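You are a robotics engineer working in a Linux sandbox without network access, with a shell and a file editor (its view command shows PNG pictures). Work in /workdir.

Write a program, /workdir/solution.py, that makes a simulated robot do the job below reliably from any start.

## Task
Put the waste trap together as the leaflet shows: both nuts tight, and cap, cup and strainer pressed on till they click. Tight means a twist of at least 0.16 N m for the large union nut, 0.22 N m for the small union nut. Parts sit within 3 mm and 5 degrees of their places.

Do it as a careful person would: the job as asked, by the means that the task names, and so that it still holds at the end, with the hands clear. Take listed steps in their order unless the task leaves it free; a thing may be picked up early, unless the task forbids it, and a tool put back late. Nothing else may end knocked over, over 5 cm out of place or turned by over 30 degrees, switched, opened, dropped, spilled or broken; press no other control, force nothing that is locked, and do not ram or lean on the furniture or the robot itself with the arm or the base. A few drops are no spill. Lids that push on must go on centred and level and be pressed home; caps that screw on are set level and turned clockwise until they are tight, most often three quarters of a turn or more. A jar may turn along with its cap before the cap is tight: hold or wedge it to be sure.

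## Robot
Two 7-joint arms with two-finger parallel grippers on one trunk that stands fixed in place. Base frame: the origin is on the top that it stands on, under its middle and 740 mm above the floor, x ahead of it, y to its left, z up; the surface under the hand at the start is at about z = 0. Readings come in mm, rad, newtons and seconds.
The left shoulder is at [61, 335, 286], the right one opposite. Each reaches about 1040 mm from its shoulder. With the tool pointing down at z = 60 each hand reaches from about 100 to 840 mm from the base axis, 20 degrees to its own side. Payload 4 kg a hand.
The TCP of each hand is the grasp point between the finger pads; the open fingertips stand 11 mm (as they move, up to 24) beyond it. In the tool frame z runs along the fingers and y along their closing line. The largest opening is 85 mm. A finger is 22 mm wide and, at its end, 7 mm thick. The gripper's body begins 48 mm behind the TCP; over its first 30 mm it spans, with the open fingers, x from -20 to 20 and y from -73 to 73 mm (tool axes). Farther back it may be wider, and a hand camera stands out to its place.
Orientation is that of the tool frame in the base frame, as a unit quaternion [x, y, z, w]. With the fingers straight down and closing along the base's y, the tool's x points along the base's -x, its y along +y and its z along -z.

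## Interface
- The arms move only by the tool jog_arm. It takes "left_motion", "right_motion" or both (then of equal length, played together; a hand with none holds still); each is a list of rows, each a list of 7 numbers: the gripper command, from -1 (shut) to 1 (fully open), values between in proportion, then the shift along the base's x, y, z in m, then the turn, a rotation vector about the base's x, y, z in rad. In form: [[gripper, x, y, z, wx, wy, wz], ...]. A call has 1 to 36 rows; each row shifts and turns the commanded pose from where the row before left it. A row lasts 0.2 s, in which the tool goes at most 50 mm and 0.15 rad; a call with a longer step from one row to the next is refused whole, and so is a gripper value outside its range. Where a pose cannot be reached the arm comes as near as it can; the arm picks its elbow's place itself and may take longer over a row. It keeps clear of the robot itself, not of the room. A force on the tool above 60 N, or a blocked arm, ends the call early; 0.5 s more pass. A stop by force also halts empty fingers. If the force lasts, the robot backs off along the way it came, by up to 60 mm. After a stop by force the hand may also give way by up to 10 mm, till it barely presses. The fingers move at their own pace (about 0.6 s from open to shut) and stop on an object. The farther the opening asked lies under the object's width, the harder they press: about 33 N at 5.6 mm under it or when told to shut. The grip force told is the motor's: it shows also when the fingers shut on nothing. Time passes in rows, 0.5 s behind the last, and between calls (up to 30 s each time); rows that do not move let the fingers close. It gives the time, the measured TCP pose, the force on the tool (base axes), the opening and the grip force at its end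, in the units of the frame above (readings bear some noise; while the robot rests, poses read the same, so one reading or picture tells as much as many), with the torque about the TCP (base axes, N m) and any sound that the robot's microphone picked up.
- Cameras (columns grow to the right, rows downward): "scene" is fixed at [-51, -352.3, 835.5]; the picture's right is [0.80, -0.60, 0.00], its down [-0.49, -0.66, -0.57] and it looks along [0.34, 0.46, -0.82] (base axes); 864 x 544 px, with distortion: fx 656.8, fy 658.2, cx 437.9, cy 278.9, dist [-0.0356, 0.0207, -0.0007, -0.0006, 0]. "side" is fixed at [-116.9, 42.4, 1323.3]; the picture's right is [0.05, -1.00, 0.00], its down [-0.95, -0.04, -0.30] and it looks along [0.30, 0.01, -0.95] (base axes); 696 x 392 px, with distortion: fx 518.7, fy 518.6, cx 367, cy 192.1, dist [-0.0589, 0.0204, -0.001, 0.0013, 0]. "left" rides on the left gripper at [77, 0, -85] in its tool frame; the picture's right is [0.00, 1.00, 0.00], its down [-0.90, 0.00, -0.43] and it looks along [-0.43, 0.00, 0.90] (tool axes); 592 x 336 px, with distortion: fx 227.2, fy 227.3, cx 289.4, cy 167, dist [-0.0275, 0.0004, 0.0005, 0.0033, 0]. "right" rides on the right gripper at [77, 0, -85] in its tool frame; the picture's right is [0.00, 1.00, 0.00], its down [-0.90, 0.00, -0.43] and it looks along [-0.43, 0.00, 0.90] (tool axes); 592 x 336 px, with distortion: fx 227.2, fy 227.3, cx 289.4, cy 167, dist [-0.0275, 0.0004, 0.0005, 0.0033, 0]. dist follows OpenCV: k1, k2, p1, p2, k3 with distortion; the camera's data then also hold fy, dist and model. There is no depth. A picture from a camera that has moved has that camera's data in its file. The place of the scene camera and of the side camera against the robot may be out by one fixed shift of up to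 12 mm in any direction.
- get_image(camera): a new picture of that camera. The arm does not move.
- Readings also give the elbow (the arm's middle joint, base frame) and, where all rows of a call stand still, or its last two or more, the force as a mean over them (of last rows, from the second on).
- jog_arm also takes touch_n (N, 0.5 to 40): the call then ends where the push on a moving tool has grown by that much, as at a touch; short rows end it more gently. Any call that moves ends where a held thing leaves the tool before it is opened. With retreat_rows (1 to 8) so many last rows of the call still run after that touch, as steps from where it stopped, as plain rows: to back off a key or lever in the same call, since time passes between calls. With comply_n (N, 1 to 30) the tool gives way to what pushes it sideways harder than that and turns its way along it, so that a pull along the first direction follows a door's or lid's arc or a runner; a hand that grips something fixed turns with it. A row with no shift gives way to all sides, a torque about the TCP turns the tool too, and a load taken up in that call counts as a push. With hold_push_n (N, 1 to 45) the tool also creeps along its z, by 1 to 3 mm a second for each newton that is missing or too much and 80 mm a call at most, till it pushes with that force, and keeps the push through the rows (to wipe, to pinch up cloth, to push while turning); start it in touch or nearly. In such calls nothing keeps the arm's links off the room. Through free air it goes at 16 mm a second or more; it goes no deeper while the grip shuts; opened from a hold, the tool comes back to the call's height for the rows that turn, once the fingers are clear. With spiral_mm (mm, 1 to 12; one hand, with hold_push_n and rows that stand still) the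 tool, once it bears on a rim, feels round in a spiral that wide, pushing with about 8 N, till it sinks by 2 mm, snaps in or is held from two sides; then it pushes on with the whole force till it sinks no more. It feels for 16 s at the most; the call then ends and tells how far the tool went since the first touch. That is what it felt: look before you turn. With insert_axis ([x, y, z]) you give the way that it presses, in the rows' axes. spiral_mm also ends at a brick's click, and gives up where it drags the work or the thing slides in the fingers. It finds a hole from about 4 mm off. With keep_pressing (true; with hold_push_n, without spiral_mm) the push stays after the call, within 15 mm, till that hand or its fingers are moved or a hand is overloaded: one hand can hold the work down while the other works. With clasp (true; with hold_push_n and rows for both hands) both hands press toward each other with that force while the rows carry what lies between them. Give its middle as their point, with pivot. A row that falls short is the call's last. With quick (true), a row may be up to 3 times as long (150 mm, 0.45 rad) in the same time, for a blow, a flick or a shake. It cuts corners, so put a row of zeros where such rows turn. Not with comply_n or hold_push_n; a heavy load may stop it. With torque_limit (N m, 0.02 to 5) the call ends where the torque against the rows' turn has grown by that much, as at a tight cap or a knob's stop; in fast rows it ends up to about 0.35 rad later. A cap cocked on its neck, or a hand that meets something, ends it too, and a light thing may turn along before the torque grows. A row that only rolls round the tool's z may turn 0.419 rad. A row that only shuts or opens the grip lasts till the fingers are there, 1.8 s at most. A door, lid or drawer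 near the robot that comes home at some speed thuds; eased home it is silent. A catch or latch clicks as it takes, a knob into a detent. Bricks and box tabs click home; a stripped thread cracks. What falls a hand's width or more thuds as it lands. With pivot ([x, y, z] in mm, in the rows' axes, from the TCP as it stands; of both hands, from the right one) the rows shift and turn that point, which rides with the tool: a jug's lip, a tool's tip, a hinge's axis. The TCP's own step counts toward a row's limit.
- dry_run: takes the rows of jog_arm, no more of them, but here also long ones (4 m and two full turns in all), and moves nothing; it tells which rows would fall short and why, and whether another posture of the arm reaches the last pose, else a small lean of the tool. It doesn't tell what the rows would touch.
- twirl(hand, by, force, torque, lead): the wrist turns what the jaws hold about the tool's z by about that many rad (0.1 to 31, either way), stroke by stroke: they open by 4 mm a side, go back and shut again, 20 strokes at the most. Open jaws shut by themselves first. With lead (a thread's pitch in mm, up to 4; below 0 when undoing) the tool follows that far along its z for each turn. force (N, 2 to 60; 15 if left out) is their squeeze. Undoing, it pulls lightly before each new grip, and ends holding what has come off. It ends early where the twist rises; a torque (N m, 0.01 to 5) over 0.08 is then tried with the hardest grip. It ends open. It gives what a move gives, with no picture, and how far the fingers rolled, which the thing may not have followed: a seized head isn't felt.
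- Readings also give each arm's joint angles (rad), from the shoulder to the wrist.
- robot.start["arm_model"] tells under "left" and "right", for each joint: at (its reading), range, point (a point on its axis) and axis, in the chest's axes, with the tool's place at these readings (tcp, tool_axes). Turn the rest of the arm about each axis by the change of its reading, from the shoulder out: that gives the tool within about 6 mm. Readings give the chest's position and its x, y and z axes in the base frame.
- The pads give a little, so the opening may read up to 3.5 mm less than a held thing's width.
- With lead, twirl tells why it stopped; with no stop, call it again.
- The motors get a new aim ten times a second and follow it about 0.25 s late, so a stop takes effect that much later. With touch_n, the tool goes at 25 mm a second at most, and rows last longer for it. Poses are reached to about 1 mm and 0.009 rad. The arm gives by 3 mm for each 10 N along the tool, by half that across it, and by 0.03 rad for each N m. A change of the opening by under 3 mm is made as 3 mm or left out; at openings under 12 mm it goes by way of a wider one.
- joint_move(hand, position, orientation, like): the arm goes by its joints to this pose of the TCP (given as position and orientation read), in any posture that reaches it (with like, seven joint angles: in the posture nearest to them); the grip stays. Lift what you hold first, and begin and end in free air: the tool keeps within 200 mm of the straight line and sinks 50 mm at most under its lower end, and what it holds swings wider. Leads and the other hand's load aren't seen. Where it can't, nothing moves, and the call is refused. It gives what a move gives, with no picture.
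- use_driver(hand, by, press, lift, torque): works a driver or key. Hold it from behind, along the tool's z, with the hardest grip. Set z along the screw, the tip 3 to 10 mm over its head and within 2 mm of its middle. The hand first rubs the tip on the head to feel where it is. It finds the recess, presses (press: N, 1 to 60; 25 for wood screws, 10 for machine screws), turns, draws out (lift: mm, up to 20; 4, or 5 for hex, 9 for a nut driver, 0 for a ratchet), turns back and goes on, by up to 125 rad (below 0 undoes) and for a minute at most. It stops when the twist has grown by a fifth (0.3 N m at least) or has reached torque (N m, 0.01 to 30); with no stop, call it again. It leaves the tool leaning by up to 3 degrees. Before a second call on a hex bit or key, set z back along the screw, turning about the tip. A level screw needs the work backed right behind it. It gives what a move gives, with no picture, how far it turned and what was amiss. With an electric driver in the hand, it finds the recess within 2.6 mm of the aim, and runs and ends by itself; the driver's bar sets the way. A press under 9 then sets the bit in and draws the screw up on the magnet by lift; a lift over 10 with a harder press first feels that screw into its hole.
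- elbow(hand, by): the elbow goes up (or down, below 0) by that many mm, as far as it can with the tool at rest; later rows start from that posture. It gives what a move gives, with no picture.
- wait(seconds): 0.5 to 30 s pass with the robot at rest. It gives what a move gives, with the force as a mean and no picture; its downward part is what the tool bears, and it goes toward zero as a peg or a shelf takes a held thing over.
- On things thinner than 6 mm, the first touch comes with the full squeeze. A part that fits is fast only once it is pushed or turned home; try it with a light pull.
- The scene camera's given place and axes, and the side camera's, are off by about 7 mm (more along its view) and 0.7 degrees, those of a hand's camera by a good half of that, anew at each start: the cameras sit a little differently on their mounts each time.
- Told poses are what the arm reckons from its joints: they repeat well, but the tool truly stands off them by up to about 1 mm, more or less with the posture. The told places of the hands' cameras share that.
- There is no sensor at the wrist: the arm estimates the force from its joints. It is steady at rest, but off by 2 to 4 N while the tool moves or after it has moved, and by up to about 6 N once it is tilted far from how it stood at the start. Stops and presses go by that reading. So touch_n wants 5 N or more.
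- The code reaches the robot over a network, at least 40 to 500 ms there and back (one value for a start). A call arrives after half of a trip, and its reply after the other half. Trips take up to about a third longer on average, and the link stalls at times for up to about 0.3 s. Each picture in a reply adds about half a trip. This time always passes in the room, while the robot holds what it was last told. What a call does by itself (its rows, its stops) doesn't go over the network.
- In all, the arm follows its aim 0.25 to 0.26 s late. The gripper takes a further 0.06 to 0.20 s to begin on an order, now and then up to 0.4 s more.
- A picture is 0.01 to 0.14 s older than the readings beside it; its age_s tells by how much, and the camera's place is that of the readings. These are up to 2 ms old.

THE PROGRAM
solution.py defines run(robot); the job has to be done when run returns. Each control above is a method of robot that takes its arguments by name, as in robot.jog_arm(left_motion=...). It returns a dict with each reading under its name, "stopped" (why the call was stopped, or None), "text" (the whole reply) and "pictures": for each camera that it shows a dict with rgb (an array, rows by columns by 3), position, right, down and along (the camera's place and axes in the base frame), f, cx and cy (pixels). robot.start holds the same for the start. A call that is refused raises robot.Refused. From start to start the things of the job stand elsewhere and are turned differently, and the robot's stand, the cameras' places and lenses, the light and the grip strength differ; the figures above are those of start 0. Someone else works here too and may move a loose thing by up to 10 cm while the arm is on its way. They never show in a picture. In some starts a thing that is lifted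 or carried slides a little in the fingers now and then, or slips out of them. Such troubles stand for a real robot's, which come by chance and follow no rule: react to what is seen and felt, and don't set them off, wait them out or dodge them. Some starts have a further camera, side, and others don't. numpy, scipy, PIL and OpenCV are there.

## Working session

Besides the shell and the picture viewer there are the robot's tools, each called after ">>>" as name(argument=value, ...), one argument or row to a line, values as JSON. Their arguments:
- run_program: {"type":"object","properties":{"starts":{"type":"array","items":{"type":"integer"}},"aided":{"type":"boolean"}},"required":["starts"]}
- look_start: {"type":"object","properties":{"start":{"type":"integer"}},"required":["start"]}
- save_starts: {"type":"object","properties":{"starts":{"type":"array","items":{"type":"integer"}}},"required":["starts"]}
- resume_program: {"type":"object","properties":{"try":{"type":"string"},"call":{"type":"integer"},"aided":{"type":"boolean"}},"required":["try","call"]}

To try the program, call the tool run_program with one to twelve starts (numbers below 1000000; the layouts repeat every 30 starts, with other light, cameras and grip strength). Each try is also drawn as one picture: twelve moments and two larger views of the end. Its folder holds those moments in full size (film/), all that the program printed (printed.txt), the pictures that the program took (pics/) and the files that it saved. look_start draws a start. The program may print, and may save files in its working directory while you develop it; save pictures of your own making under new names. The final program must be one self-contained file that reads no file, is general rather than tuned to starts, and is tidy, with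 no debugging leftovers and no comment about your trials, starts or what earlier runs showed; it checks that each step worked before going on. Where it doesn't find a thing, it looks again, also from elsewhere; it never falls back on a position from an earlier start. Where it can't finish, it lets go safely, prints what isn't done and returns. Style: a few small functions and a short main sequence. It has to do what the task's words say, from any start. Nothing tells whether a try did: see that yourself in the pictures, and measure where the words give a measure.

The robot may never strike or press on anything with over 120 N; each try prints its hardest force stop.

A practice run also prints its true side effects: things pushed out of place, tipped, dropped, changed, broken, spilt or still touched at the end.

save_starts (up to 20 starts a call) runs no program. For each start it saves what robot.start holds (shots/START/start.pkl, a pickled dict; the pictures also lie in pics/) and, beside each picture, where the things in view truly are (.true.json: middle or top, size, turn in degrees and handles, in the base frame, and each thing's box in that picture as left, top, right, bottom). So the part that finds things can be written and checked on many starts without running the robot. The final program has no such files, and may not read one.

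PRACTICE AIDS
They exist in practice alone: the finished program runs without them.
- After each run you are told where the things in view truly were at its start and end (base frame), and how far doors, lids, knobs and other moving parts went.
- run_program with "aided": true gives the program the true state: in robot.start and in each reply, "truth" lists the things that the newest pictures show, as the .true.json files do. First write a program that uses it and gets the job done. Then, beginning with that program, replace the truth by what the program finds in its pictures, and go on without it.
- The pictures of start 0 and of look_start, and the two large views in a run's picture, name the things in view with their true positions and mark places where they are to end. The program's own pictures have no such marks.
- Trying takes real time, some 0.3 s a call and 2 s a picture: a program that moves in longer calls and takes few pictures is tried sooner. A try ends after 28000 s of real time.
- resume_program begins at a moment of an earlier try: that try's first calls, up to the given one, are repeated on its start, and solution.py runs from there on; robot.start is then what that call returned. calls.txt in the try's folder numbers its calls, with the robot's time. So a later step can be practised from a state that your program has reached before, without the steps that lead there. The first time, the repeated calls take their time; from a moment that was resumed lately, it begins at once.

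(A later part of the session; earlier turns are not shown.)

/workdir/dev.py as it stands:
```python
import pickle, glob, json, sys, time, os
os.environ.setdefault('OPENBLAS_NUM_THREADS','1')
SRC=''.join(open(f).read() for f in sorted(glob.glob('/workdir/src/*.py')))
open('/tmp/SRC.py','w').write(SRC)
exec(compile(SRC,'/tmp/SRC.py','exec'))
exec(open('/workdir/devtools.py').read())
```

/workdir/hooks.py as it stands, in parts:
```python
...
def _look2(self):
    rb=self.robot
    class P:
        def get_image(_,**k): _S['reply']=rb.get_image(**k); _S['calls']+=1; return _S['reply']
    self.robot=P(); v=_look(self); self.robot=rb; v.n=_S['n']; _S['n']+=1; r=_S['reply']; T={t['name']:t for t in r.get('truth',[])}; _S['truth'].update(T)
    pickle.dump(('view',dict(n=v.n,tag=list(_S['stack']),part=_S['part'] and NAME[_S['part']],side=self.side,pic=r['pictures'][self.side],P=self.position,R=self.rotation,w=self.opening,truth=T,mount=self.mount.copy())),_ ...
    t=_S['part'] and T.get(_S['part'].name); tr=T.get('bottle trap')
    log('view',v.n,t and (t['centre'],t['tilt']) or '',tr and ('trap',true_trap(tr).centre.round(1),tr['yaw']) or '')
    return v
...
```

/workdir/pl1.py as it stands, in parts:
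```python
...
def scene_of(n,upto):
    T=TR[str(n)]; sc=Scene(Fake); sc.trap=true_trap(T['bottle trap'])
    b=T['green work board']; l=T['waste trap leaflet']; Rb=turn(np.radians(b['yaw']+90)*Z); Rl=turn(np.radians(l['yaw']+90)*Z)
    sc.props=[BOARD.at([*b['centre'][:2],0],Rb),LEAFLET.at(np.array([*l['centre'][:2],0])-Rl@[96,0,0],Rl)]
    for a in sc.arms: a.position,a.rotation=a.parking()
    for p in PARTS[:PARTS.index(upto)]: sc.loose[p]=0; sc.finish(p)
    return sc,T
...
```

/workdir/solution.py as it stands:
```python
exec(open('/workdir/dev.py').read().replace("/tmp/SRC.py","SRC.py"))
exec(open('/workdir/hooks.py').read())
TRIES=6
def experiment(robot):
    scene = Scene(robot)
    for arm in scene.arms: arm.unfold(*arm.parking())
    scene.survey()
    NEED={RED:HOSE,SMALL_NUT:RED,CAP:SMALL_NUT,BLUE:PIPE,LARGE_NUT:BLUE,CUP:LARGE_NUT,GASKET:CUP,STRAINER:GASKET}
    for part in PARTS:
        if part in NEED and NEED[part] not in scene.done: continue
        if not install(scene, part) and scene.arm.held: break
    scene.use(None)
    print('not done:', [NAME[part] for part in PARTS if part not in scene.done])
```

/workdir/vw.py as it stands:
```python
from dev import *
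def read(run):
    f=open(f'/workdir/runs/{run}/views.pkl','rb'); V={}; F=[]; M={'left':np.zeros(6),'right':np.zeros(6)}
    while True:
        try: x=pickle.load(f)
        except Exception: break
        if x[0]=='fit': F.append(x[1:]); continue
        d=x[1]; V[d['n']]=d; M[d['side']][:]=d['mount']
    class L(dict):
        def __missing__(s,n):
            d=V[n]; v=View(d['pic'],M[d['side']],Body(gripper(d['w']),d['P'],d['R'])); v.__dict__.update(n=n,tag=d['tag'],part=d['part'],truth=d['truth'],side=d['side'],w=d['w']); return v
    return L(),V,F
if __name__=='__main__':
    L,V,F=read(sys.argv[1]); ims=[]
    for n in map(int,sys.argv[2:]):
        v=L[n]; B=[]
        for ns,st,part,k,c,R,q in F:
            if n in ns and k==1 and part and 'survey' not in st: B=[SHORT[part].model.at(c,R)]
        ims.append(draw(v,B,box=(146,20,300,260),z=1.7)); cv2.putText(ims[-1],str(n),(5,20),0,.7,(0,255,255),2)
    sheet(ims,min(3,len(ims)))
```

```bash
cd /workdir; for r in 009_start30 010_start30 011_start30 012_start30 031_start42 032_start42; do echo "== $r"; cut -c1-260 runs/$r/printed.txt | head -32; done; tail -40 runs/032_start42/solution.py
```

```text
== 009_start30
blue 2 (39.2, 0.8) (38.8, 0.8) (38.8, 0.1)   truth blue ([289.0, 241.0, 13.0], [41.0, 41.0, 9.0], 0, -90.0)
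blue 4 (37.6, 0.9) (37.2, 0.7) (36.8, 0.1)   truth blue ([290.0, 240.0, 13.0], [41.0, 41.0, 9.0], 0, -90.0)
blue 5 (36.0, 0.1) (36.0, 0.5) (36.0, 0.0)   truth blue ([290.0, 240.0, 13.0], [41.0, 41.0, 9.0], 0, -90.0)
blue 6 (35.2, 0.1) (35.2, 0.4) (35.2, 0.0)   truth blue ([290.0, 239.0, 13.0], [41.0, 41.0, 9.0], 0, -90.0)
blue 8 (33.2, 0.1) (33.2, 0.1) (33.2, 0.0)   truth blue ([290.0, 239.0, 13.0], [41.0, 41.0, 9.0], 0, -90.0)
blue 11 (30.4, 0.2) (30.4, 0.5) (30.4, 0.1)   truth blue ([290.0, 239.0, 13.0], [41.0, 41.0, 9.0], 0, -90.0)
red 2 (28.0, 1.6) (28.4, 1.5) (28.0, 1.2)   truth red ([403.0, -148.0, 13.0], [30.0, 30.0, 9.0], 0, -172.0)
red 4 (26.4, 0.1) (26.8, 1.0) (26.8, 0.7)   truth red ([403.0, -148.0, 13.0], [30.0, 30.0, 9.0], 0, -169.0)
red 5 (25.2, 0.1) (25.2, 0.2) (25.2, 0.0)   truth red ([403.0, -148.0, 13.0], [30.0, 30.0, 9.0], 0, -169.0)
red 6 (24.0, 0.3) (24.0, 0.1) (24.0, 0.0)   truth red ([403.0, -148.0, 13.0], [30.0, 30.0, 9.0], 0, -169.0)
red 8 (22.0, 0.1) (22.0, 0.0) (22.0, 0.0)   truth red ([403.0, -148.0, 13.0], [30.0, 30.0, 9.0], 0, -169.0)
red 11 (19.2, 0.2) (19.2, 0.4) (19.2, 0.0)   truth red ([403.0, -148.0, 13.0], [30.0, 30.0, 9.0], 0, -168.0)
gasket 2 (56.0, 0.1) (56.0, 0.0) (56.0, 0.1)   truth gasket ([255.0, 315.0, 19.0], [58.0, 58.0, 5.0], 0, -90.0)
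gasket 4 (54.0, 0.1) (54.0, 0.1) (54.0, 0.1)   truth gasket ([255.0, 315.0, 19.0], [58.0, 58.0, 5.0], 0, -90.0)
gasket 5 (53.2, 0.1) (53.2, 0.1) (53.2, 0.1)   truth gasket ([255.0, 315.0, 19.0], [58.0, 58.0, 5.0], 0, -90.0)
gasket 6 (52.0, 0.1) (52.0, 0.0) (52.0, 0.1)   truth gasket ([255.0, 315.0, 19.0], [58.0, 58.0, 5.0], 0, -90.0)
gasket 8 (50.0, 0.3) (50.0, 0.1) (50.0, 0.2)   truth gasket ([255.0, 315.0, 19.0], [58.0, 58.0, 5.0], 0, -90.0)
gasket 11 (47.2, 0.0) (47.2, 0.1) (47.2, 0.0)   truth gasket ([255.0, 315.0, 19.0], [58.0, 58.0, 5.0], 0, -90.0)
== 010_start30
red2 80.2 [ 401.5 -147.9   31.9] f [-0.1 -0.4 -2.1] m [ 0.01 -0.19  0.01] w 28.0 1.2 
red5 81.7 [ 401.5 -147.9   32. ] f [-0.1 -0.3 -1.8] m [ 0.02 -0.13  0.03] w 24.8 1.1 
red8 83.2 [ 401.3 -147.8   32.3] f [-0.4  0.  -1.1] m [ 0.15 -0.15  0.02] w 22.0 2.6 
red11 84.9 [ 401.9 -147.5   32.6] f [-0.2  0.1 -1.8] m [ 0.18 -0.15 -0.13] w 20.0 4.1 
red14 86.5 [ 401.9 -147.6   32.7] f [-0.2 -0.8 -1.8] m [ 0.26 -0.24 -0.13] w 17.6 6.5 
red17 88.0 [ 401.9 -147.5   32.9] f [ 0.2 -0.7 -1.4] m [ 0.32 -0.07  0.05] w 16.0 12.5 
red11 89.8 [ 401.8 -147.5   32.5] f [-0.2 -0.3 -1.4] m [ 0.17 -0.14 -0.07] w 18.4 5.3 
red8 91.3 [ 401.8 -147.4   32.5] f [-0.3 -0.2 -2.1] m [ 0.17 -0.15 -0.07] w 22.8 1.7 
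red5 92.7 [ 401.8 -147.5   32.5] f [-0.3 -0.2 -2. ] m [ 0.18 -0.13 -0.07] w 26.0 0.7 
red2 94.1 [ 401.8 -147.4   32.4] f [-0.2 -0.3 -1.9] m [ 0.18 -0.12 -0.07] w 29.2 1.1 
up 96.6 [ 401.9 -147.4   34.6] f [-0.3 -0.9 -1.8] m [ 0.12 -0.22  0.07] w 25.2 1.0 
   truth red ([403.0, -148.0, 13.0], [30.0, 30.0, 9.0], 0, -169.0)
up 98.2 [ 401.7 -147.5   36.8] f [-0.3 -0.8 -2.2] m [ 0.07 -0.03 -0.03] w 25.2 1.7 
   truth red ([403.0, -148.0, 13.0], [30.0, 30.0, 9.0], 0, -169.0)
up 99.5 [ 401.8 -147.4   38.8] f [-1.1 -0.6 -1.1] m [ 0.12 -0.22  0.06] w 24.8 0.5 
   truth red ([403.0, -148.0, 13.0], [30.0, 30.0, 9.0], 0, -169.0)
up 100.9 [ 401.8 -147.3   40.7] f [-0.9  0.1 -0.9] m [ 0.12 -0.14  0.07] w 24.4 0.1 
   truth red ([403.0, -148.0, 13.0], [30.0, 30.0, 9.0], 0, -169.0)
blue2 111.9 [289.8 240.7  31.9] f [ 0.   0.4 -0.8] m [-0.11 -0.22  0.13] w 39.6 0.7 
blue5 113.4 [289.9 240.7  32. ] f [ 0.   0.3 -0.9] m [-0.09 -0.18  0.12] w 36.0 1.3 
blue8 115.3 [289.8 240.6  31.9] f [-0.2  0.2 -0.6] m [-0.06 -0.17  0.08] w 33.2 0.3 
blue11 116.9 [289.8 240.6  31.9] f [-0.2  0.2 -1. ] m [-0.01 -0.3   0.1 ] w 30.4 1.1 
blue14 118.4 [289.6 240.9  32. ] f [-0.5  0.3 -1.1] m [ 0.16 -0.02  0.08] w 27.2 1.9 
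blue17 120.8 [289.8 240.9  32.4] f [-0.1 -0.4  0.9] m [0.17 0.02 0.02] w 24.4 3.7 
blue11 122.3 [289.9 240.9  31.3] f [ 0.7 -0.1 -1.3] m [0.09 0.06 0.15] w 30.4 1.4 
blue8 123.8 [289.9 240.9  31.3] f [ 0.9 -0.2 -0.8] m [0.09 0.07 0.14] w 33.6 0.5 
blue5 125.3 [289.9 240.9  31.4] f [ 0.8  0.  -1.2] m [0.08 0.08 0.15] w 37.2 1.1 
blue2 126.7 [289.9 240.9  31.4] f [ 0.9  0.  -1.3] m [0.08 0.09 0.15] w 40.0 1.0 
up 129.3 [289.8 240.8  33.4] f [ 0.5  0.  -1.3] m [0.15 0.08 0.07] w 36.4 1.3 
   truth blue ([290.0, 241.0, 13.0], [41.0, 41.0, 9.0], 0, -90.0)
up 130.7 [289.7 240.8  35.1] f [ 0.6  0.1 -0.4] m [ 0.1  -0.11  0.11] w 36.0 1.0 
   truth blue ([290.0, 240.0, 13.0], [41.0, 41.0, 9.0], 0, -90.0)
== 011_start30
red shut 81.5 [ 401.4 -147.5   40.9] f [-0.6 -0.4  7.1] m [ 0.09  0.17 -0.15] w 16.0 1.1 
red up 84.7 [ 401.3 -148.6  270.1] f [-0.2 -0.2 -1.9] m [ 0.02 -0.18  0.02] w 15.6 0.0 
   truth red ([402.0, -147.0, 13.0], [30.0, 30.0, 9.0], 0, -172.0)
   truth red ([402.0, -147.0, 13.0], [30.0, 30.0, 9.0], 0, -172.0)
   truth red ([402.0, -147.0, 13.0], [30.0, 30.0, 9.0], 0, -172.0)
2.8 [ 1.  -0.6 -0.4] 15.6 | 0.8 [ 1.4 -0.3 -0.7] 15.6 | -0.5 [ 2.1 -0.3 -0.9] 15.6 | -1.3 [ 1.9 -0.7 -1.1] 15.6 | -3.4 [ 1.3 -0.3 -0.7] 15.6 | -4.7 [ 1.1 -0.3 -0.3] 15.6 | -6.2 [ 0.9 -0.8  1.5] 15.6 | -6.3 [ 0.8 -0.5  4.1] 15.6 | -6.2 [ 0.4 -0.4  5.6] 15.6 | -
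   truth red ([402.0, -147.0, 13.0], [30.0, 30.0, 9.0], 0, -172.0)
open 101.9 [272.2  99.1 189.7] f [-0.3 -0.7  0. ] m [ 0.06 -0.05  0.03] w 35.6 0.0 
   truth red ([402.0, -147.0, 13.0], [30.0, 30.0, 9.0], 0, -172.0)
   truth red ([402.0, -147.0, 13.0], [30.0, 30.0, 9.0], 0, -172.0)
blue shut 110.7 [290.5 240.1  40.8] f [ 0.5 -0.7  3.5] m [ 0.3  -0.06  0.04] w 20.4 0.0 
blue up 114.6 [290.7 239.8 269.6] f [-1.2  2.1 -0.8] m [-0.23 -0.16 -0.05] w 20.8 0.1 
   truth blue ([290.0, 239.0, 13.0], [41.0, 41.0, 9.0], 0, -90.0)
   truth blue ([290.0, 239.0, 13.0], [41.0, 41.0, 9.0], 0, -90.0)
   truth blue ([290.0, 239.0, 13.0], [41.0, 41.0, 9.0], 0, -90.0)
3.2 [ 0.2  1.1 -0.5] 20.8 | 1.8 [ 0.4  0.8 -0.6] 20.8 | 0.3 [ 0.4  0.7 -0.5] 20.8 | -1.9 [-0.3  0.8  0.3] 20.8 | -2.9 [-0.4  0.5 -0.3] 20.8 | -4.3 [-0.2  0.  -0.4] 20.8 | -5.6 [-0.6  0.3 -0.4] 20.8 | -5.8 [-1.1 -0.6  4. ] 20.8 | -5.8 [-0.2 -0.5  6.1] 20.8 | 
   truth blue ([290.0, 239.0, 13.0], [41.0, 41.0, 9.0], 0, -90.0)
open 131.2 [281.9  -0.4 196.7] f [-0.6  0.3 -0.7] m [ 0.06 -0.12  0.16] w 46.8 0.1 
   truth blue ([290.0, 239.0, 13.0], [41.0, 41.0, 9.0], 0, -90.0)
   truth blue ([290.0, 239.0, 13.0], [41.0, 41.0, 9.0], 0, -90.0)
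== 012_start30
red shut 81.3 [ 401.5 -147.1   35.3] f [-0.4 -0.7  1.7] m [ 0.08  0.03 -0.08] w 14.4 41.5 
red up 84.3 [ 401.7 -147.6  269. ] f [-0.2 -0.1 -2.2] m [ 0.13 -0.16  0.  ] w 14.4 41.9 
   truth red ([402.0, -148.0, 246.0], [30.0, 30.0, 9.0], 0, -175.0)
   truth red ([272.0, 99.0, 216.0], [30.0, 30.0, 9.0], 0, -175.0)
   truth red ([272.0, 100.0, 173.0], [30.0, 30.0, 9.0], 0, -174.0)
1.6 3.8 [-0.6 -0.3 -0.6] 14.4 | 0.3 2.5 [-0.8 -0.7  0. ] 14.4 | 0.3 2.5 [-0.8 -1.5  3.8] 14.4 | 0.3 2.5 [-0.8 -1.9  5.8] 14.4 | 0.3 2.5 [-1.5 -2.1  9.4] 14.4 | 
   truth red ([273.0, 100.0, 171.0], [30.0, 30.0, 9.0], 0, -174.0)
open 96.9 [272.2 100.2 193.1] f [-0.7 -1.  -0.2] m [ 0.19 -0.22  0.12] w 36.4 0.0 
   truth red ([272.0, 100.0, 159.0], [30.0, 30.0, 9.0], 23, -176.0)
   truth red ([272.0, 100.0, 118.0], [30.0, 30.0, 9.0], 0, -177.0)
blue shut 106.5 [290.1 239.9  33.4] f [ 0.1 -0.3  1. ] m [-0.07 -0.06 -0.06] w 19.2 38.3 
blue up 109.8 [289.7 239.8 268.6] f [-0.5  0.2 -1.4] m [-0.03 -0.2   0.15] w 19.2 39.1 
   truth blue ([290.0, 239.0, 248.0], [41.0, 41.0, 9.0], 1, -90.0)
   truth blue ([281.0, 0.0, 217.0], [41.0, 41.0, 9.0], 1, -90.0)
   truth blue ([281.0, -1.0, 181.0], [41.0, 41.0, 9.0], 1, -90.0)
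1.1 2.2 [-1.   1.  -0.7] 19.2 | -0.2 0.9 [-1.2  0.3 -0.2] 19.2 | -0.6 0.5 [-1.1 -0.3  2.1] 19.2 | -0.7 0.4 [-1.4 -1.4  6.8] 19.2 | 
   truth blue ([281.0, 0.0, 178.0], [41.0, 41.0, 9.0], 1, -90.0)
open 121.0 [281.5   0.  197.3] f [-0.5 -0.1 -0.2] m [-0.08 -0.19  0.19] w 47.2 0.0 
   truth blue ([281.0, -1.0, 172.0], [41.0, 41.0, 9.0], 18, -88.0)
   truth blue ([281.0, -1.0, 171.0], [41.0, 41.0, 9.0], 18, -88.0)
== 031_start42
red 1.3 1.5 off [2.12 1.59]
mid [304.2  -7.3 193.2] w 21.6 0.2 f [-0.8 -1.  -0.7] | [304.0, -13.0, 160.0] 66
down [304.3  -8.  181.3] w 21.9 0.9 f [-1.5 -0.4  1.8] | [302.0, -15.0, 159.0] 74
open [304.3  -7.9 181.2] w 30.8 0.0 f [-1.5 -0.6  0.7] | [302.0, -15.0, 158.0] 74
wiggle [304.   -8.2 181. ] w 30.8 0.0 f [-0.1 -1.   0.3] | [302.0, -15.0, 158.0] 74
free [303.9  -8.2 181.1] w 41.7 0.2 f [-0.1 -1.   0.4] | [302.0, -15.0, 158.0] 74
sim 226.1 real 38 cpu 1 views 6
== 032_start42
red -1 -2.2 off [-0.3  -1.71]
mid [303.8  -4.  193.2] w 21.6 0.0 f [-0.8 -0.5 -0.5] | [304.0, -1.0, 162.0] 47
down [303.4  -3.5 181.4] w 21.9 1.6 f [-1.3 -0.5  2.6] | [305.0, -1.0, 162.0] 48
open [303.3  -3.4 181.3] w 30.8 0.1 f [-1.5 -0.6  0.6] | [305.0, -1.0, 162.0] 48
wiggle [303.4  -3.4 181.1] w 30.8 0.1 f [-1.8 -1.   0. ] | [305.0, -1.0, 162.0] 48
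free [303.6  -3.8 181.2] w 42.0 0.1 f [-1.7 -1.4  0.2] | [305.0, -1.0, 162.0] 48
sim 225.9 real 35 cpu 1 views 6
exec(open('/workdir/wrapper.py').read()); exec(open('/workdir/q.py').read())
def experiment(robot):
    run_,name,dx,dy=pop(); part=SHORT[name]
    sc=restore(robot,run_,name); arm=sc.arm=min(sc.arms,key=lambda a:a.opening); arm.asked=0; del sc.loose[part]
    sc.track_trap([arm.look()]); width=part.grips[0][1]
    axis=sc.seat(part).centre; top=166 if part is RED else 173
    goal=np.r_[axis[:2],top+27+5]+dx*arm.rotation[:,0]+dy*arm.rotation[:,1]
    arm.settle(goal,arm.rotation); arm.shift(-8*Z,step=2,touch_n=4)
    print(name,dx,dy,'off',((arm.position-axis)@arm.rotation)[:2])
    arm.grip(21 if part is RED else 35); tr(arm,part,'mid')
    arm.shift(-12*Z,step=4); tr(arm,part,'down')
    arm.grip(width+1); tr(arm,part,'open')
    y=arm.rotation[:,1]
    arm.jog([1.5*y,0*y,-3*y,0*y,3*y,0*y,-1.5*y],[0*Z]*7); tr(arm,part,'wiggle')
    arm.grip(width+12); tr(arm,part,'free')
```

```bash
cd /workdir; ./lgp 043_start85 red 75 200
```

```text
 223.2 > install red [call 88]
 223.2 < offset (170.78, -105.00, 0.00)
 223.2 < engaged False
 223.2 > advance red True [call 88]
 223.2 > pick_up red [call 88]
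 223.2 < plan_grasp G(left [ 310.3 -216.7 37.2] slant 45 open 21 [-0.78 1.05 1.39 -0.99 1.01 2.27])
 229.9 . r [ 330. -610.5 310.9] f [-0.2 2.7 0.9] w 85.1 0.0 
 237.2 . l [ 364.1 -202. 82.1] f [ 0.8 -0.3 -1. ] w 85.1 0.1 
 237.2 view 34 ([312.0, -233.0, 13.0], 0) T[299.6, 33. , 0. ] -74.0
 242.4 . l [ 346.6 -233. 83.1] f [0.8 2.4 1.5] w 85.1 0.1 
 242.4 view 35 ([312.0, -233.0, 13.0], 0) T[299.6, 33. , 0. ] -74.0
 242.4 > confirm red [call 93]
 242.4 refine v[34, 35] solids 1 <[ 313.4 -232.1 12.8] t1.0> d[1.1 0.3 0.3] rot[0.9 0.6 0. ] q 0.77 
 242.4 refine v[34, 35] solids 1 <[ 313.4 -232.1 12.9] t1.1> d[-0.2 -0.1 0.2] rot[-0. 2.2 0. ] q 0.77 
 242.4 refine v[34, 35] solids 1 <[ 313.4 -232. 12.9] t178.3> d[-0.1 -0.1 0. ] rot[-0.9 2.8 0.1] q 0.76 
 242.4 refine v[34, 35] solids 1 <[ 313.4 -232.1 12.9] t1.3> d[-0.2 -0.1 0.1] rot[-1.4 2.9 0.1] q 0.77 
 242.4 < agreement 0.75
 242.4 < plan_grasp G(left [ 311.4 -216.4 37.2] slant 45 open 21 [-0.77 1.05 1.39 -0.99 1.01 2.27])
 248.7 . l [ 339.5 -188.4 76.1] f [-0.9 -2. 0.1] w 20.9 0.1 
 248.7 view 36 ([312.0, -233.0, 13.0], 0) T[299.6, 33. , 0. ] -74.0
 248.7 > confirm red [call 95]
 248.7 refine v[34, 35, 36] solids 1 <[ 313.4 -231.8 12.3] t2.8> d[ 0.1 0.3 -0.2] rot[ 2.8 -0.1 0. ] q 0.71 
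 248.7 < agreement 0.83
 252.1 . l [ 311.9 -217. 37.6] f [ 1.6 -0.3 0.3] w 20.9 0.1 
 253.2 . l [ 311.8 -217. 38. ] f [ 1.2 -0.7 -0.1] w 4.0 21.6 
 254.4 . l [ 311.3 -216. 62.9] f [ 1.4 -2. -1.1] w 4.0 22.2 
 254.4 > put_on red [call 98]
 254.4 > line_up red [-0.4 -0.9 -0.4 -0.6 0.5 -0.6 0.7 0. -0.7] [call 98]
 257.6 . l [309. -11.2 225.7] f [ 2.8 -2.4 -0.5] w 4.0 22.4 
 257.6 view 37 ([316.0, -25.0, 200.0], 1) T[299.6, 33. , 0. ] -74.0
 257.6 refine v[37] solids 1 <[315.9 -25.1 199.2] t2.9> d[ 1.1 0.8 -1. ] rot[-2. 1.8 -0.5] q 0.49 
 257.6 refine v[37] solids 1 <[317. -24. 198.4] t0.7> d[ 2.2 1.9 -1.7] rot[-0.7 -0.1 0.4] q 0.54 
 257.6 > track_trap [call 100]
 257.6 refine v[37] solids 9 <[301.7 35.7 0. ] t0.0> d[1.4 1.8 0. ] rot[ 0. 0. -0.] q 0.62 
 259.2 . l [320.8 -48.5 225.7] f [-0.3 -2.2 1.2] w 4.0 22.4 
 260.1 . l [320.7 -47.7 227.2] f [ 0.8 -1.9 0.5] w 4.0 21.5 
 260.1 > hook_on red [call 102]
 263.1 . l [314. -61.2 208.2] f [ 0.4 -0.9 -0.3] w 4.0 22.3 
 264.8 . l [314.4 -59.9 198. ] f [ 1. -1.6 2. ] w 4.0 21.9 
 265.9 . l [315.6 -56.6 198.5] f [ 0.1 -0.2 1. ] w 4.0 22.1 
 267.5 . l [321. -48.5 195.2] f [ 0.6 -1.9 -0.1] w 4.0 22.2 
 268.8 . l [321.3 -47.7 190.7] f [ 0.5 -1.3 2.7] w 4.0 22.0 
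 270.4 . l [320.8 -47.4 191.1] f [-0.3 -0.8 4.6] w 14.1 0.1 
 271.4 . l [331.8 -29.5 212.2] f [ 0.2 -3.3 -1.1] w 14.1 0.1 
 271.4 < put_on True
 271.4 > press red [call 109]
 274.4 . l [328.7 -60.7 214.6] f [-0.1 -1.5 -0.3] w 14.1 0.0 
 276.3 . l [329.4 -61. 189.9] f [0.6 0.2 3.1] w 14.1 0.2 
 279.0 . l [329.7 -61.9 189.5] f [0.1 1.4 9.8] w 14.3 0.5 
 280.1 . l [328.6 -58.8 211.6] f [ 1.7 -0.6 -1.6] w 12.3 0.0 
 281.1 . l [328.7 -61.1 215.5] f [ 1.1 -0.9 -1. ] w 12.3 0.0 
 282.4 . l [329.9 -60. 214.8] f [-0.1 -0.3 0.5] w 24.4 0.0 
 285.9 . l [329.8 -60.2 145.8] f [ 0.3 -1.2 2.1] w 24.4 0.0 
 288.5 . l [329.9 -60.6 139.6] f [-0.7 1.5 10. ] w 29.7 20.3 
 290.2 . l [328.8 -60.1 210.5] f [ 0.1 0. -1.1] w 24.0 0.0 ['row 4: the held thing left the tool; SYNC']
 290.2 < press True
 290.2 > inspect red [call 118]
 292.4 . l [381.6 -29.9 177.7] f [ 0. -0.8 0.7] w 85.1 0.2 
 292.4 view 38 ([326.0, -60.0, 162.0], 44) T[299.6, 33. , 0. ] -74.0
 297.4 . l [359.3 -78.4 177.2] f [1.1 0.3 0.7] w 85.1 0.2 
 297.4 view 39 ([326.0, -60.0, 162.0], 44) T[299.6, 33. , 0. ] -74.0
 301.4 . l [329. -61. 177.8] f [-0.3 -2.9 2. ] w 85.1 0.1 
 301.4 view 40 ([326.0, -60.0, 162.0], 44) T[299.6, 33. , 0. ] -74.0
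 301.4 > track_trap [call 124]
 301.4 refine v[38, 39, 40] solids 9 <[301.1 34.5 0. ] t0.0> d[-0.7 -1.2 0. ] rot[ 0. 0. -0.1] q 0.50 
 301.4 refine v[38, 39, 40] solids 1 <[328. -61.9 114.4] t2.0> d[-0.5 -0.2 -3.1] rot[0.8 1.8 0. ] q 0.42 
 301.4 refine v[38, 39, 40] solids 1 <[327.4 -58.4 162.7] t132.8> d[ 0.1 0. -0.1] rot[-1. -0.8 0.5] q 0.52 
 301.4 refine v[38, 39, 40] solids 1 <[327.4 -58.2 163.1] t45.6> d[-0. 0.3 0.4] rot[ 0.2 1.4 -1.3] q 0.49 
 301.4 refine v[38, 39, 40] solids 1 <[327.4 -58.2 163.1] t45.6> d[ 0.3 -0.1 1.1] rot[2.7 0.6 0.1] q 0.50 
 301.4 < offset (3.42, 45.16, 0.82)
 301.4 < seated False
 301.4 < offset (3.42, 45.16, 0.82)
 301.4 < engaged False
 301.4 > advance red True [call 124]
 301.4 > pick_up red [call 124]
```

```bash
cd /workdir; grep -E "view .*trap" runs/043_start68/log.txt | sed -E "s/.*^//; s/^ *([0-9.]+) +view ([0-9]+).*array\((.*)\), (.*)\)/\1 \2 \3 \4/" | awk '{k=$3 $4 $5 $6 $7; if(k!=p) print; p=k}' | head -40; grep -E "> install|! " runs/043_start68/log.txt | grep -vE "! (advance|pick_up|put_on)" | cut -c1-120
```

```text
12.2 0 [344.8,  70.5,   0. ] 173.0
667.7 52 [347.8,  78.5,   0. ] 173.0
758.5 55 [348.5,  78.6,   0. ] 164.0
875.4 71 [347.9,  78.3,   0. ] 161.0
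1085.7 86 [348.1,  80. ,   0. ] 162.0
 102.2  > install hose [call 43]
 177.2  > install pipe [call 64]
 224.5  > install red [call 85]
 318.5  > install blue [call 121]
 394.6  > install lnut [call 154]
 795.7     ! track_trap the trap does not show clearly
 795.7    ! inspect the trap does not show clearly
 885.5  > install snut [call 234]
 897.4     ! confirm it is no longer where it was seen
1096.9  > install cap [call 281]
1168.4  > install cup [call 311]
1228.8  > install gasket [call 337]
1305.8  > install strainer [call 370]
```

```bash
cd /workdir; ./lg 043_start68 394 900 210 | grep -vE "refine v.*solids 1 " | head -150
```

```text
 394.6 . l [344.8 105.8 176.7] f [ 1.7 -1. 1.4] w 85.3 0.0 q3 0.6 q7 -2.0 
 394.6 view 47 ([344.0, 70.0, 118.0], 0) T[344.8, 70.5, 0. ] 173.0
 394.6 > track_trap [call 154]
 394.6 refine v[45, 46, 47] solids 10 <[344.5 71.1 0. ] t0.0> d[-0.1 -0.2 0. ] rot[ 0. 0. -0.1] q 0.52 
 394.6 < offset (0.33, 0.71, 0.03)
 394.6 < seated True
 394.6 < install True
 394.6 > install lnut [call 154]
 394.6 < offset (192.96, -91.50, 0.00)
 394.6 < engaged False
 394.6 > advance lnut True [call 154]
 394.6 > pick_up lnut [call 154]
 394.6 < plan_grasp G(right [264. 246.5 38.7] slant 0 open 69 [ 1.23 0.99 1.15 0. 1. -0.6 ])
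 402.1 . l [329.6 609.8 310. ] f [ 1. -1.5 0.6] w 85.3 0.0 q3 -0.9 q7 1.5 
 405.6 . l [329.9 610.8 309.7] f [ 0.8 -2.2 0.2] w 85.3 0.1 q3 0.0 q7 1.8 
 413.2 . r [316.4 216.5 91.5] f [ 0.7 -1.1 0.7] w 84.8 0.0 q3 -0.5 q7 1.2 
 413.2 view 48 ([265.0, 245.0, 22.0], 0) T[344.8, 70.5, 0. ] 173.0
 419.1 . r [299.1 247. 91.9] f [-1.2 -1. 0.8] w 84.8 0.0 q3 0.1 q7 -1.1 
 419.1 view 49 ([265.0, 245.0, 22.0], 0) T[344.8, 70.5, 0. ] 173.0
 419.1 > confirm lnut [call 160]
 419.1 < agreement 0.45
 419.1 < plan_grasp G(right [265.1 245. 38.7] slant 0 open 69 [ 1.23 0.99 1.16 -0. 1. 0.97])
 424.0 . r [265.3 244.7 93.5] f [-0.2 0. 1.9] w 68.9 0.0 q3 0.0 q7 -1.0 
 424.0 view 50 ([265.0, 245.0, 22.0], 0) T[344.8, 70.5, 0. ] 173.0
 424.0 > confirm lnut [call 162]
 424.0 < agreement 0.48
 428.0 . r [265.1 245.3 37.5] f [0. 0.5 1.2] w 68.9 0.1 q3 0.0 q7 -1.0 
 430.1 . r [265.6 246.1 38.3] f [-2.1 0.5 0.5] w 52.5 40.6 q3 0.0 q7 -1.0 
 431.6 . r [265.1 245.7 63.5] f [-0.2 -0.9 0. ] w 52.5 40.4 q3 0.0 q7 -1.0 
 431.6 > put_on lnut [call 165]
 431.6 > line_up lnut [ 1. -0. 0. -0. -1. 0. 0. 0. -1.] [call 165]
 435.1 . r [319.7 71.1 225. ] f [ 0.4 1.7 -1. ] w 52.5 40.3 q3 0.1 q7 -1.0 
 435.1 view 51 ([320.0, 72.0, 208.0], 0) T[344.8, 70.5, 0. ] 173.0
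 435.1 > track_trap [call 167]
 435.1 refine v[51] solids 11 <[344.4 70.5 0. ] t0.0> d[-0.1 -0.6 0. ] rot[0. 0. 0.3] q 0.50 
 437.4 . r [344.3 70.3 224.3] f [-1.4 1.4 -1.5] w 52.5 40.3 q3 0.1 q7 -0.9 
 437.4 > lower lnut [call 168]
 442.1 . r [344.3 70.8 142.2] f [-2.6 0.9 1.1] w 52.0 40.6 q3 0.1 q7 -0.9 ["stopped in row 19 (right hand): TOUCH; the commanded pose now lies on the row's line, as far along as the tool g"]
 460.1 . r [347.8 78.6 135.3] f [-2.2 2.7 6.3] w 52.0 40.2 q3 0.1 q7 -0.9 ['the right tool went since the first touch: [2.3, 8.2, -0.1]']
 461.6 . r [347.8 78.6 135.3] f [-1.2 2.5 0.9] w 52.0 40.6 q3 0.1 q7 -0.9 ["stopped in row 1 (right hand): TOUCH; the commanded pose now lies on the row's line, as far along as the tool go"]
 462.9 . r [347.8 76.4 135.4] f [-0.6 0.2 0.5] w 62.4 0.0 q3 0.1 q7 -0.9 
 464.2 . r [348.8 75.8 165.2] f [-2.2 0.4 1. ] w 62.4 0.1 q3 0.1 q7 -0.9 
 464.2 < put_on True
 464.2 > screw lnut [call 173]
 466.2 . r [344.5 70.6 203.3] f [-0.7 -0.4 0.4] w 62.4 0.1 q3 0.1 q7 -0.9 
 469.9 . r [344.7 71. 150.6] f [-0.6 -0.7 3. ] w 62.4 0.0 q3 0.1 q7 -0.9 ["stopped in row 14 (right hand): TOUCH; the commanded pose now lies on the row's line, as far along as the tool g"]
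 534.2 . r [347.5 78.3 157.4] f [-2. 0. 0.7] w 47.3 0.0 q3 0.7 q7 -3.0 ['fingers rolled: 14.992', 'strokes: 6']
 595.1 . r [347.4 78.9 158.2] f [-2.4 -1.2 -0.1] w 47.6 0.0 q3 0.9 q7 -3.1 ['fingers rolled: 12.741', 'strokes: 5']
 655.7 . r [346.9 79. 158.4] f [-2.6 -1.2 -0.8] w 47.6 0.0 q3 0.9 q7 -3.1 ['fingers rolled: 12.566', 'strokes: 5']
 657.2 . r [343.6 70.4 203.3] f [-2.4 -0.3 -0.3] w 63.7 0.1 q3 1.0 q7 -3.1 
 657.2 < screw False
 657.2 > inspect lnut [call 179]
 665.7 . r [393.9 43.3 203.4] f [-1.1 -2.7 1.7] w 85.3 0.0 q3 -0.2 q7 1.3 
 667.7 . r [397.6 41. 172.8] f [-3.7 0.5 1.1] w 85.3 0.0 q3 -0.3 q7 1.6 
 667.7 view 52 ([347.0, 79.0, 119.0], 0) T[347.8, 78.5, 0. ] 173.0
 673.1 . r [374.7 87.4 172.8] f [-2.4 0.7 0.7] w 85.3 0.0 q3 0.3 q7 -0.3 
 673.1 view 53 ([347.0, 79.0, 119.0], 0) T[347.8, 78.5, 0. ] 173.0
 677.8 . r [362. 40.5 173.4] f [ 1. -0.7 -1.4] w 85.3 0.0 q3 0.7 q7 -1.6 
 677.8 view 54 ([347.0, 79.0, 119.0], 0) T[347.8, 78.5, 0. ] 173.0
 677.8 > track_trap [call 186]
 677.8 refine v[52, 53, 54] solids 11 <[347. 79. 0.] t0.0> d[2.6 8.5 0. ] rot[0. 0. 0.2] q 0.37 
 677.8 < offset (1.25, 7.11, 0.03)
 677.8 < engaged True
 677.8 > advance lnut False [call 186]
 677.8 > screw lnut [call 186]
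 681.9 . r [346.8 78.7 203.4] f [-0.2 -1.2 1.2] w 63.2 0.1 q3 0.5 q7 -1.2 
 685.7 . r [347.1 79.6 136.1] f [-1.5 -0.6 0.8] w 63.2 0.1 q3 0.5 q7 -1.2 
 754.4 . r [348.2 78.3 132.1] f [-2. -1.1 0.5] w 66.0 0.2 q3 0.0 q7 -0.6 ['fingers rolled: 12.2', 'strokes: 7', 'stopped: the twist at the wrist rose to the torque asked for']
 756.1 . r [347.2 79. 203.5] f [-0.9 0.4 0. ] w 62.9 0.0 q3 0.0 q7 -0.6 
 756.1 < screw True
 756.1 > inspect lnut [call 190]
 758.5 . r [286.9 78.9 172.7] f [-2.4 0. 1.6] w 84.8 0.0 q3 0.1 q7 -1.0 
 758.5 view 55 ([348.0, 78.0, 113.0], 0) T[348.5, 78.6, 0. ] 164.0
 764.1 . r [329.8 109.5 173.4] f [-1.2 0.6 2.7] w 84.8 0.0 q3 -0.4 q7 0.9 
 764.1 view 56 ([348.0, 78.0, 113.0], 0) T[348.5, 78.6, 0. ] 164.0
 771.0 . r [363.8 48.8 172.4] f [-1.4 -0.1 1.9] w 84.8 0.2 q3 0.3 q7 -1.8 
 771.0 view 57 ([348.0, 78.0, 113.0], 0) T[348.5, 78.6, 0. ] 164.0
 771.0 > track_trap [call 196]
 771.0 refine v[55, 56, 57] solids 11 <[348.2 78.6 0. ] t0.0> d[ 1.2 -0.4 0. ] rot[ 0. 0. -2.2] q 0.25 
 774.8 . r [250.2 114.3 263.5] f [-0.1 0.5 0.5] w 84.8 0.1 q3 0.2 q7 -1.6 
 774.8 view 58 ([348.0, 78.0, 113.0], 0) T[348.5, 78.6, 0. ] 164.0
 779.9 . r [303.1 119.1 262.9] f [-1.1 0.3 1.7] w 84.8 0.1 q3 -0.3 q7 0.4 
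 779.9 view 59 ([348.0, 78.0, 113.0], 0) T[348.5, 78.6, 0. ] 164.0
 784.3 . r [267.3 85.2 263. ] f [-2.1 0.7 -0.3] w 84.8 0.1 q3 -0.6 q7 1.8 
 784.3 view 60 ([348.0, 78.0, 113.0], 0) T[348.5, 78.6, 0. ] 164.0
 792.3 . r [320.2 54.1 262.9] f [-1.9 -0.3 0.1] w 84.8 0.1 q3 0.3 q7 -1.9 
 792.3 view 61 ([348.0, 78.0, 113.0], 0) T[348.5, 78.6, 0. ] 164.0
 795.7 . r [302.2 -43.9 221.4] f [0.3 0.6 1.9] w 84.8 0.2 q3 0.4 q7 -1.5 
 795.7 view 62 ([348.0, 78.0, 113.0], 0) T[348.5, 78.6, 0. ] 164.0
 795.7 refine v[59, 60, 61, 62] solids 11 <[343.7 91.2 0. ] t0.0> d[-5.5 -1.7 0. ] rot[ 0. 0. -3.3] q 0.16 
 795.7 ! track_trap the trap does not show clearly
 795.7 ! inspect the trap does not show clearly
 795.7 ! advance the trap does not show clearly
 795.7 > recover lnut [call 206]
 802.7 . r [302.2 -43.7 221.7] f [0.4 0.5 1.9] w 84.8 0.0 q3 0.4 q7 -1.5 
 804.0 . r [302.8 -58. 247.9] f [-1.7 0. -0.2] w 84.8 0.0 q3 0.4 q7 -1.6 
 804.0 > inspect lnut [call 208]
 808.5 . r [286.1 79.4 173. ] f [0.4 1.1 0.5] w 84.8 0.1 q3 0.1 q7 -1.0 
 808.5 view 63 ([348.0, 78.0, 113.0], 0) T[348.5, 78.6, 0. ] 164.0
 814.2 . r [330.2 108.9 173. ] f [-0.5 1.9 1.5] w 84.8 0.0 q3 -0.3 q7 0.9 
 814.2 view 64 ([348.0, 78.0, 113.0], 0) T[348.5, 78.6, 0. ] 164.0
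 821.1 . r [364.4 48.7 173.1] f [-2.5 0.7 0.4] w 84.8 0.0 q3 0.4 q7 -1.7 
 821.1 view 65 ([348.0, 78.0, 113.0], 0) T[348.5, 78.6, 0. ] 164.0
 821.1 > track_trap [call 214]
 821.1 refine v[63, 64, 65] solids 11 <[348. 78.6 0. ] t0.0> d[ 1. -0.5 0. ] rot[ 0. 0. -2.3] q 0.26 
 825.3 . r [249.6 115. 262.3] f [-1.3 0.3 1. ] w 84.8 0.0 q3 0.3 q7 -1.6 
 825.3 view 66 ([348.0, 78.0, 113.0], 0) T[348.5, 78.6, 0. ] 164.0
 830.3 . r [302.9 119.1 263.1] f [-1. 0.6 1.5] w 84.8 0.1 q3 -0.2 q7 0.4 
 830.3 view 67 ([348.0, 78.0, 113.0], 0) T[348.5, 78.6, 0. ] 164.0
 834.7 . r [267.7 84.8 264. ] f [-0.5 -0.1 -0.6] w 84.8 0.0 q3 -0.6 q7 1.8 
 834.7 view 68 ([348.0, 78.0, 113.0], 0) T[348.5, 78.6, 0. ] 164.0
 842.9 . r [319.9 54.7 262.8] f [-1.2 0.4 0.3] w 84.8 0.1 q3 0.4 q7 -1.9 
 842.9 view 69 ([348.0, 78.0, 113.0], 0) T[348.5, 78.6, 0. ] 164.0
 846.4 . r [302.4 -43.8 220.9] f [ 0.4 -0.8 1.6] w 84.8 0.1 q3 0.4 q7 -1.5 
 846.4 view 70 ([348.0, 78.0, 113.0], 0) T[348.5, 78.6, 0. ] 164.0
 846.4 refine v[67, 68, 69, 70] solids 11 <[348. 78.6 0. ] t0.0> d[-8.2 5. 0. ] rot[0. 0. 1.2] q 0.38 
 846.4 < offset (1.05, 0.01, 0.05)
 846.4 < engaged True
 846.4 > advance lnut False [call 224]
 846.4 > screw lnut [call 224]
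 855.6 . r [348.1 78. 203.9] f [-2.2 0.3 0.6] w 62.9 0.0 q3 0.3 q7 -1.3 
 859.6 . r [348. 78. 128.6] f [-1.7 -0.3 0.3] w 62.9 0.0 q3 0.3 q7 -1.3 
 871.5 . r [347.7 77.9 128.9] f [-1. -0.2 -1.4] w 65.3 0.2 q3 0.3 q7 -1.3 ['fingers rolled: 0.035', 'strokes: 2', 'stopped: the twist at the wrist rose to the torque asked for']
 873.2 . r [347.5 79.2 203.1] f [-3. 0.6 -1.6] w 61.9 0.0 q3 0.3 q7 -1.4 
 873.2 < screw True
 873.2 > inspect lnut [call 228]
 875.4 . r [296.6 108.4 172.6] f [-0.5 2.3 0.8] w 85.3 0.0 q3 0.3 q7 -1.4 
 875.4 view 71 ([348.0, 78.0, 113.0], 0) T[347.9, 78.3, 0. ] 161.0
 881.0 . r [347.9 113.2 173.1] f [-1.3 -1.1 0.4] w 85.3 0.0 q3 -0.2 q7 0.5 
 881.0 view 72 ([348.0, 78.0, 113.0], 0) T[347.9, 78.3, 0. ] 161.0
 885.5 . r [313.4 78.4 173.2] f [-1.8 -0.5 1.4] w 85.3 0.0 q3 -0.6 q7 1.8 
 885.5 view 73 ([348.0, 78.0, 113.0], 0) T[347.9, 78.3, 0. ] 161.0
 885.5 > track_trap [call 234]
 885.5 refine v[71, 72, 73] solids 11 <[348.3 78. 0. ] t0.0> d[ 0.3 -0.6 0. ] rot[ 0. 0. -3.3] q 0.43 
 885.5 < offset (1.33, 0.58, 0.02)
 885.5 < seated True
 885.5 < install True
 885.5 > install snut [call 234]
 885.5 < offset (251.47, -90.50, 0.00)
 885.5 < engaged False
 885.5 > advance snut True [call 234]
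 885.5 > pick_up snut [call 234]
 885.5 < plan_grasp G(right [ 366.7 -113.8 40.6] slant 0 open 58 [ 0.62 0.61 2.08 0. 0.46 -1.47])
 892.5 . r [ 418. -143.3 91.6] f [-1.6 0.2 0.4] w 85.3 0.0 q3 -0.4 q7 1.8 
 892.5 view 74 ([317.0, -93.0, 22.0], 0) T[347.9, 78.3, 0. ] 161.0
 897.4 . r [397.9 -96.2 92. ] f [-2.9 -0.8 0.9] w 85.3 0.0 q3 0.2 q7 0.1 
 897.4 view 75 ([317.0, -93.0, 22.0], 0) T[347.9, 78.3, 0. ] 161.0
 897.4 > confirm snut [call 238]
 897.4 < agreement 0.07
 897.4 ! confirm it is no longer where it was seen
```

```bash
cd /workdir; cat > t6.py <<'E'
from vw import *
import glob
for run in sorted(glob.glob('runs/043_*')+glob.glob('runs/040_*')):
    L,V,F=read(run[5:]); out=[]; last={}
    for n,d in V.items():
        T=d['truth']; row=[]
        for k,s in (('bottle trap','T'),('green work board','B')):
            if k in T:
                x=(*T[k]['centre'][:2],T[k]['yaw'])
                if s not in last: last[s]=x
                dx=np.subtract(x,last[s])
                if abs(dx).max()>1.5: row.append(f"{s}{dx.astype(int)}"); last[s]=x
        if row: out.append(f"{d['part']}:{' '.join(row)}")
    print(run[5:],' | '.join(out))
E
python t6.py; grep -h "fingers rolled" runs/043_*/log.txt | sed 's/.*q7//' | cut -c1-120
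```

```text
040_start32 
040_start33 
040_start38 
040_start47 
040_start48 
040_start60 
043_start63 pipe:T[-2  2  0] B[2 2 0] | lnut:T[-1  4 -4] | strainer:T[ -1  -2 359]
043_start67 
043_start68 lnut:T[3 8 0] B[2 8 0] | lnut:T[ 2  7 -9] | lnut:T[ 0  2 -3] | snut:B[1 2 0]
043_start69 pipe:T[-1 -2  0] B[-1 -2  0] | cup:T[-2  1  0] B[-1  2  0]
043_start70 lnut:T[ 0 -2 -3] | snut:T[0 2 1] B[-1  2  0]
043_start71 lnut:T[-2  0 -2]
043_start73 lnut:T[-1 -1 -2]
043_start77 
043_start80 lnut:T[-2  0 -4]
043_start85 lnut:T[-2  2 -1] B[-2  1  0]
043_start87 hose:T[-2  1  0] | snut:B[-2  1  0]
043_start89 
 -2.5 ['fingers rolled: 11.868', 'strokes: 6', 'stopped: the twist at the wrist rose to the torque asked for']
 0.6 ['fingers rolled: 12.462', 'strokes: 6', 'stopped: the twist at the wrist rose to the torque asked for']
 -3.0 ['fingers rolled: 14.992', 'strokes: 6']
 -3.1 ['fingers rolled: 12.741', 'strokes: 5']
 -3.1 ['fingers rolled: 12.566', 'strokes: 5']
 -0.6 ['fingers rolled: 12.2', 'strokes: 7', 'stopped: the twist at the wrist rose to the torque asked for']
 -1.3 ['fingers rolled: 0.035', 'strokes: 2', 'stopped: the twist at the wrist rose to the torque asked for']
 -0.2 ['fingers rolled: 12.531', 'strokes: 7', 'stopped: the twist at the wrist rose to the torque asked for']
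 -0.4 ['fingers rolled: 12.2', 'strokes: 7', 'stopped: the twist at the wrist rose to the torque asked for']
 -1.2 ['fingers rolled: 13.509', 'strokes: 7', 'stopped: the twist at the wrist rose to the torque asked for']
 1.0 ['fingers rolled: 12.689', 'strokes: 6', 'stopped: the twist at the wrist rose to the torque asked for']
 -2.1 ['fingers rolled: 12.078', 'strokes: 6', 'stopped: the twist at the wrist rose to the torque asked for']
 0.5 ['fingers rolled: 12.636', 'strokes: 6', 'stopped: the twist at the wrist rose to the torque asked for']
 -0.4 ['fingers rolled: 12.706', 'strokes: 7', 'stopped: the twist at the wrist rose to the torque asked for']
 2.0 ['fingers rolled: 12.427', 'strokes: 6', 'stopped: the twist at the wrist rose to the torque asked for']
 -1.2 ['fingers rolled: 13.09', 'strokes: 7', 'stopped: the twist at the wrist rose to the torque asked for']
 1.7 ['fingers rolled: 12.531', 'strokes: 6', 'stopped: the twist at the wrist rose to the torque asked for']
 -2.1 ['fingers rolled: 12.078', 'strokes: 6', 'stopped: the twist at the wrist rose to the torque asked for']
 -2.2 ['fingers rolled: 12.078', 'strokes: 6', 'stopped: the twist at the wrist rose to the torque asked for']
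 -0.9 ['fingers rolled: 12.392', 'strokes: 7', 'stopped: the twist at the wrist rose to the torque asked for']
 -0.9 ['fingers rolled: 12.392', 'strokes: 7', 'stopped: the twist at the wrist rose to the torque asked for']
 0.8 ['fingers rolled: 12.479', 'strokes: 6', 'stopped: the twist at the wrist rose to the torque asked for']
 1.0 ['fingers rolled: 0.017', 'strokes: 2', 'stopped: the twist at the wrist rose to the torque asked for']
 1.0 ['fingers rolled: 0.017', 'strokes: 2', 'stopped: the twist at the wrist rose to the torque asked for']
 -2.1 ['fingers rolled: 12.078', 'strokes: 6', 'stopped: the twist at the wrist rose to the torque asked for']
```

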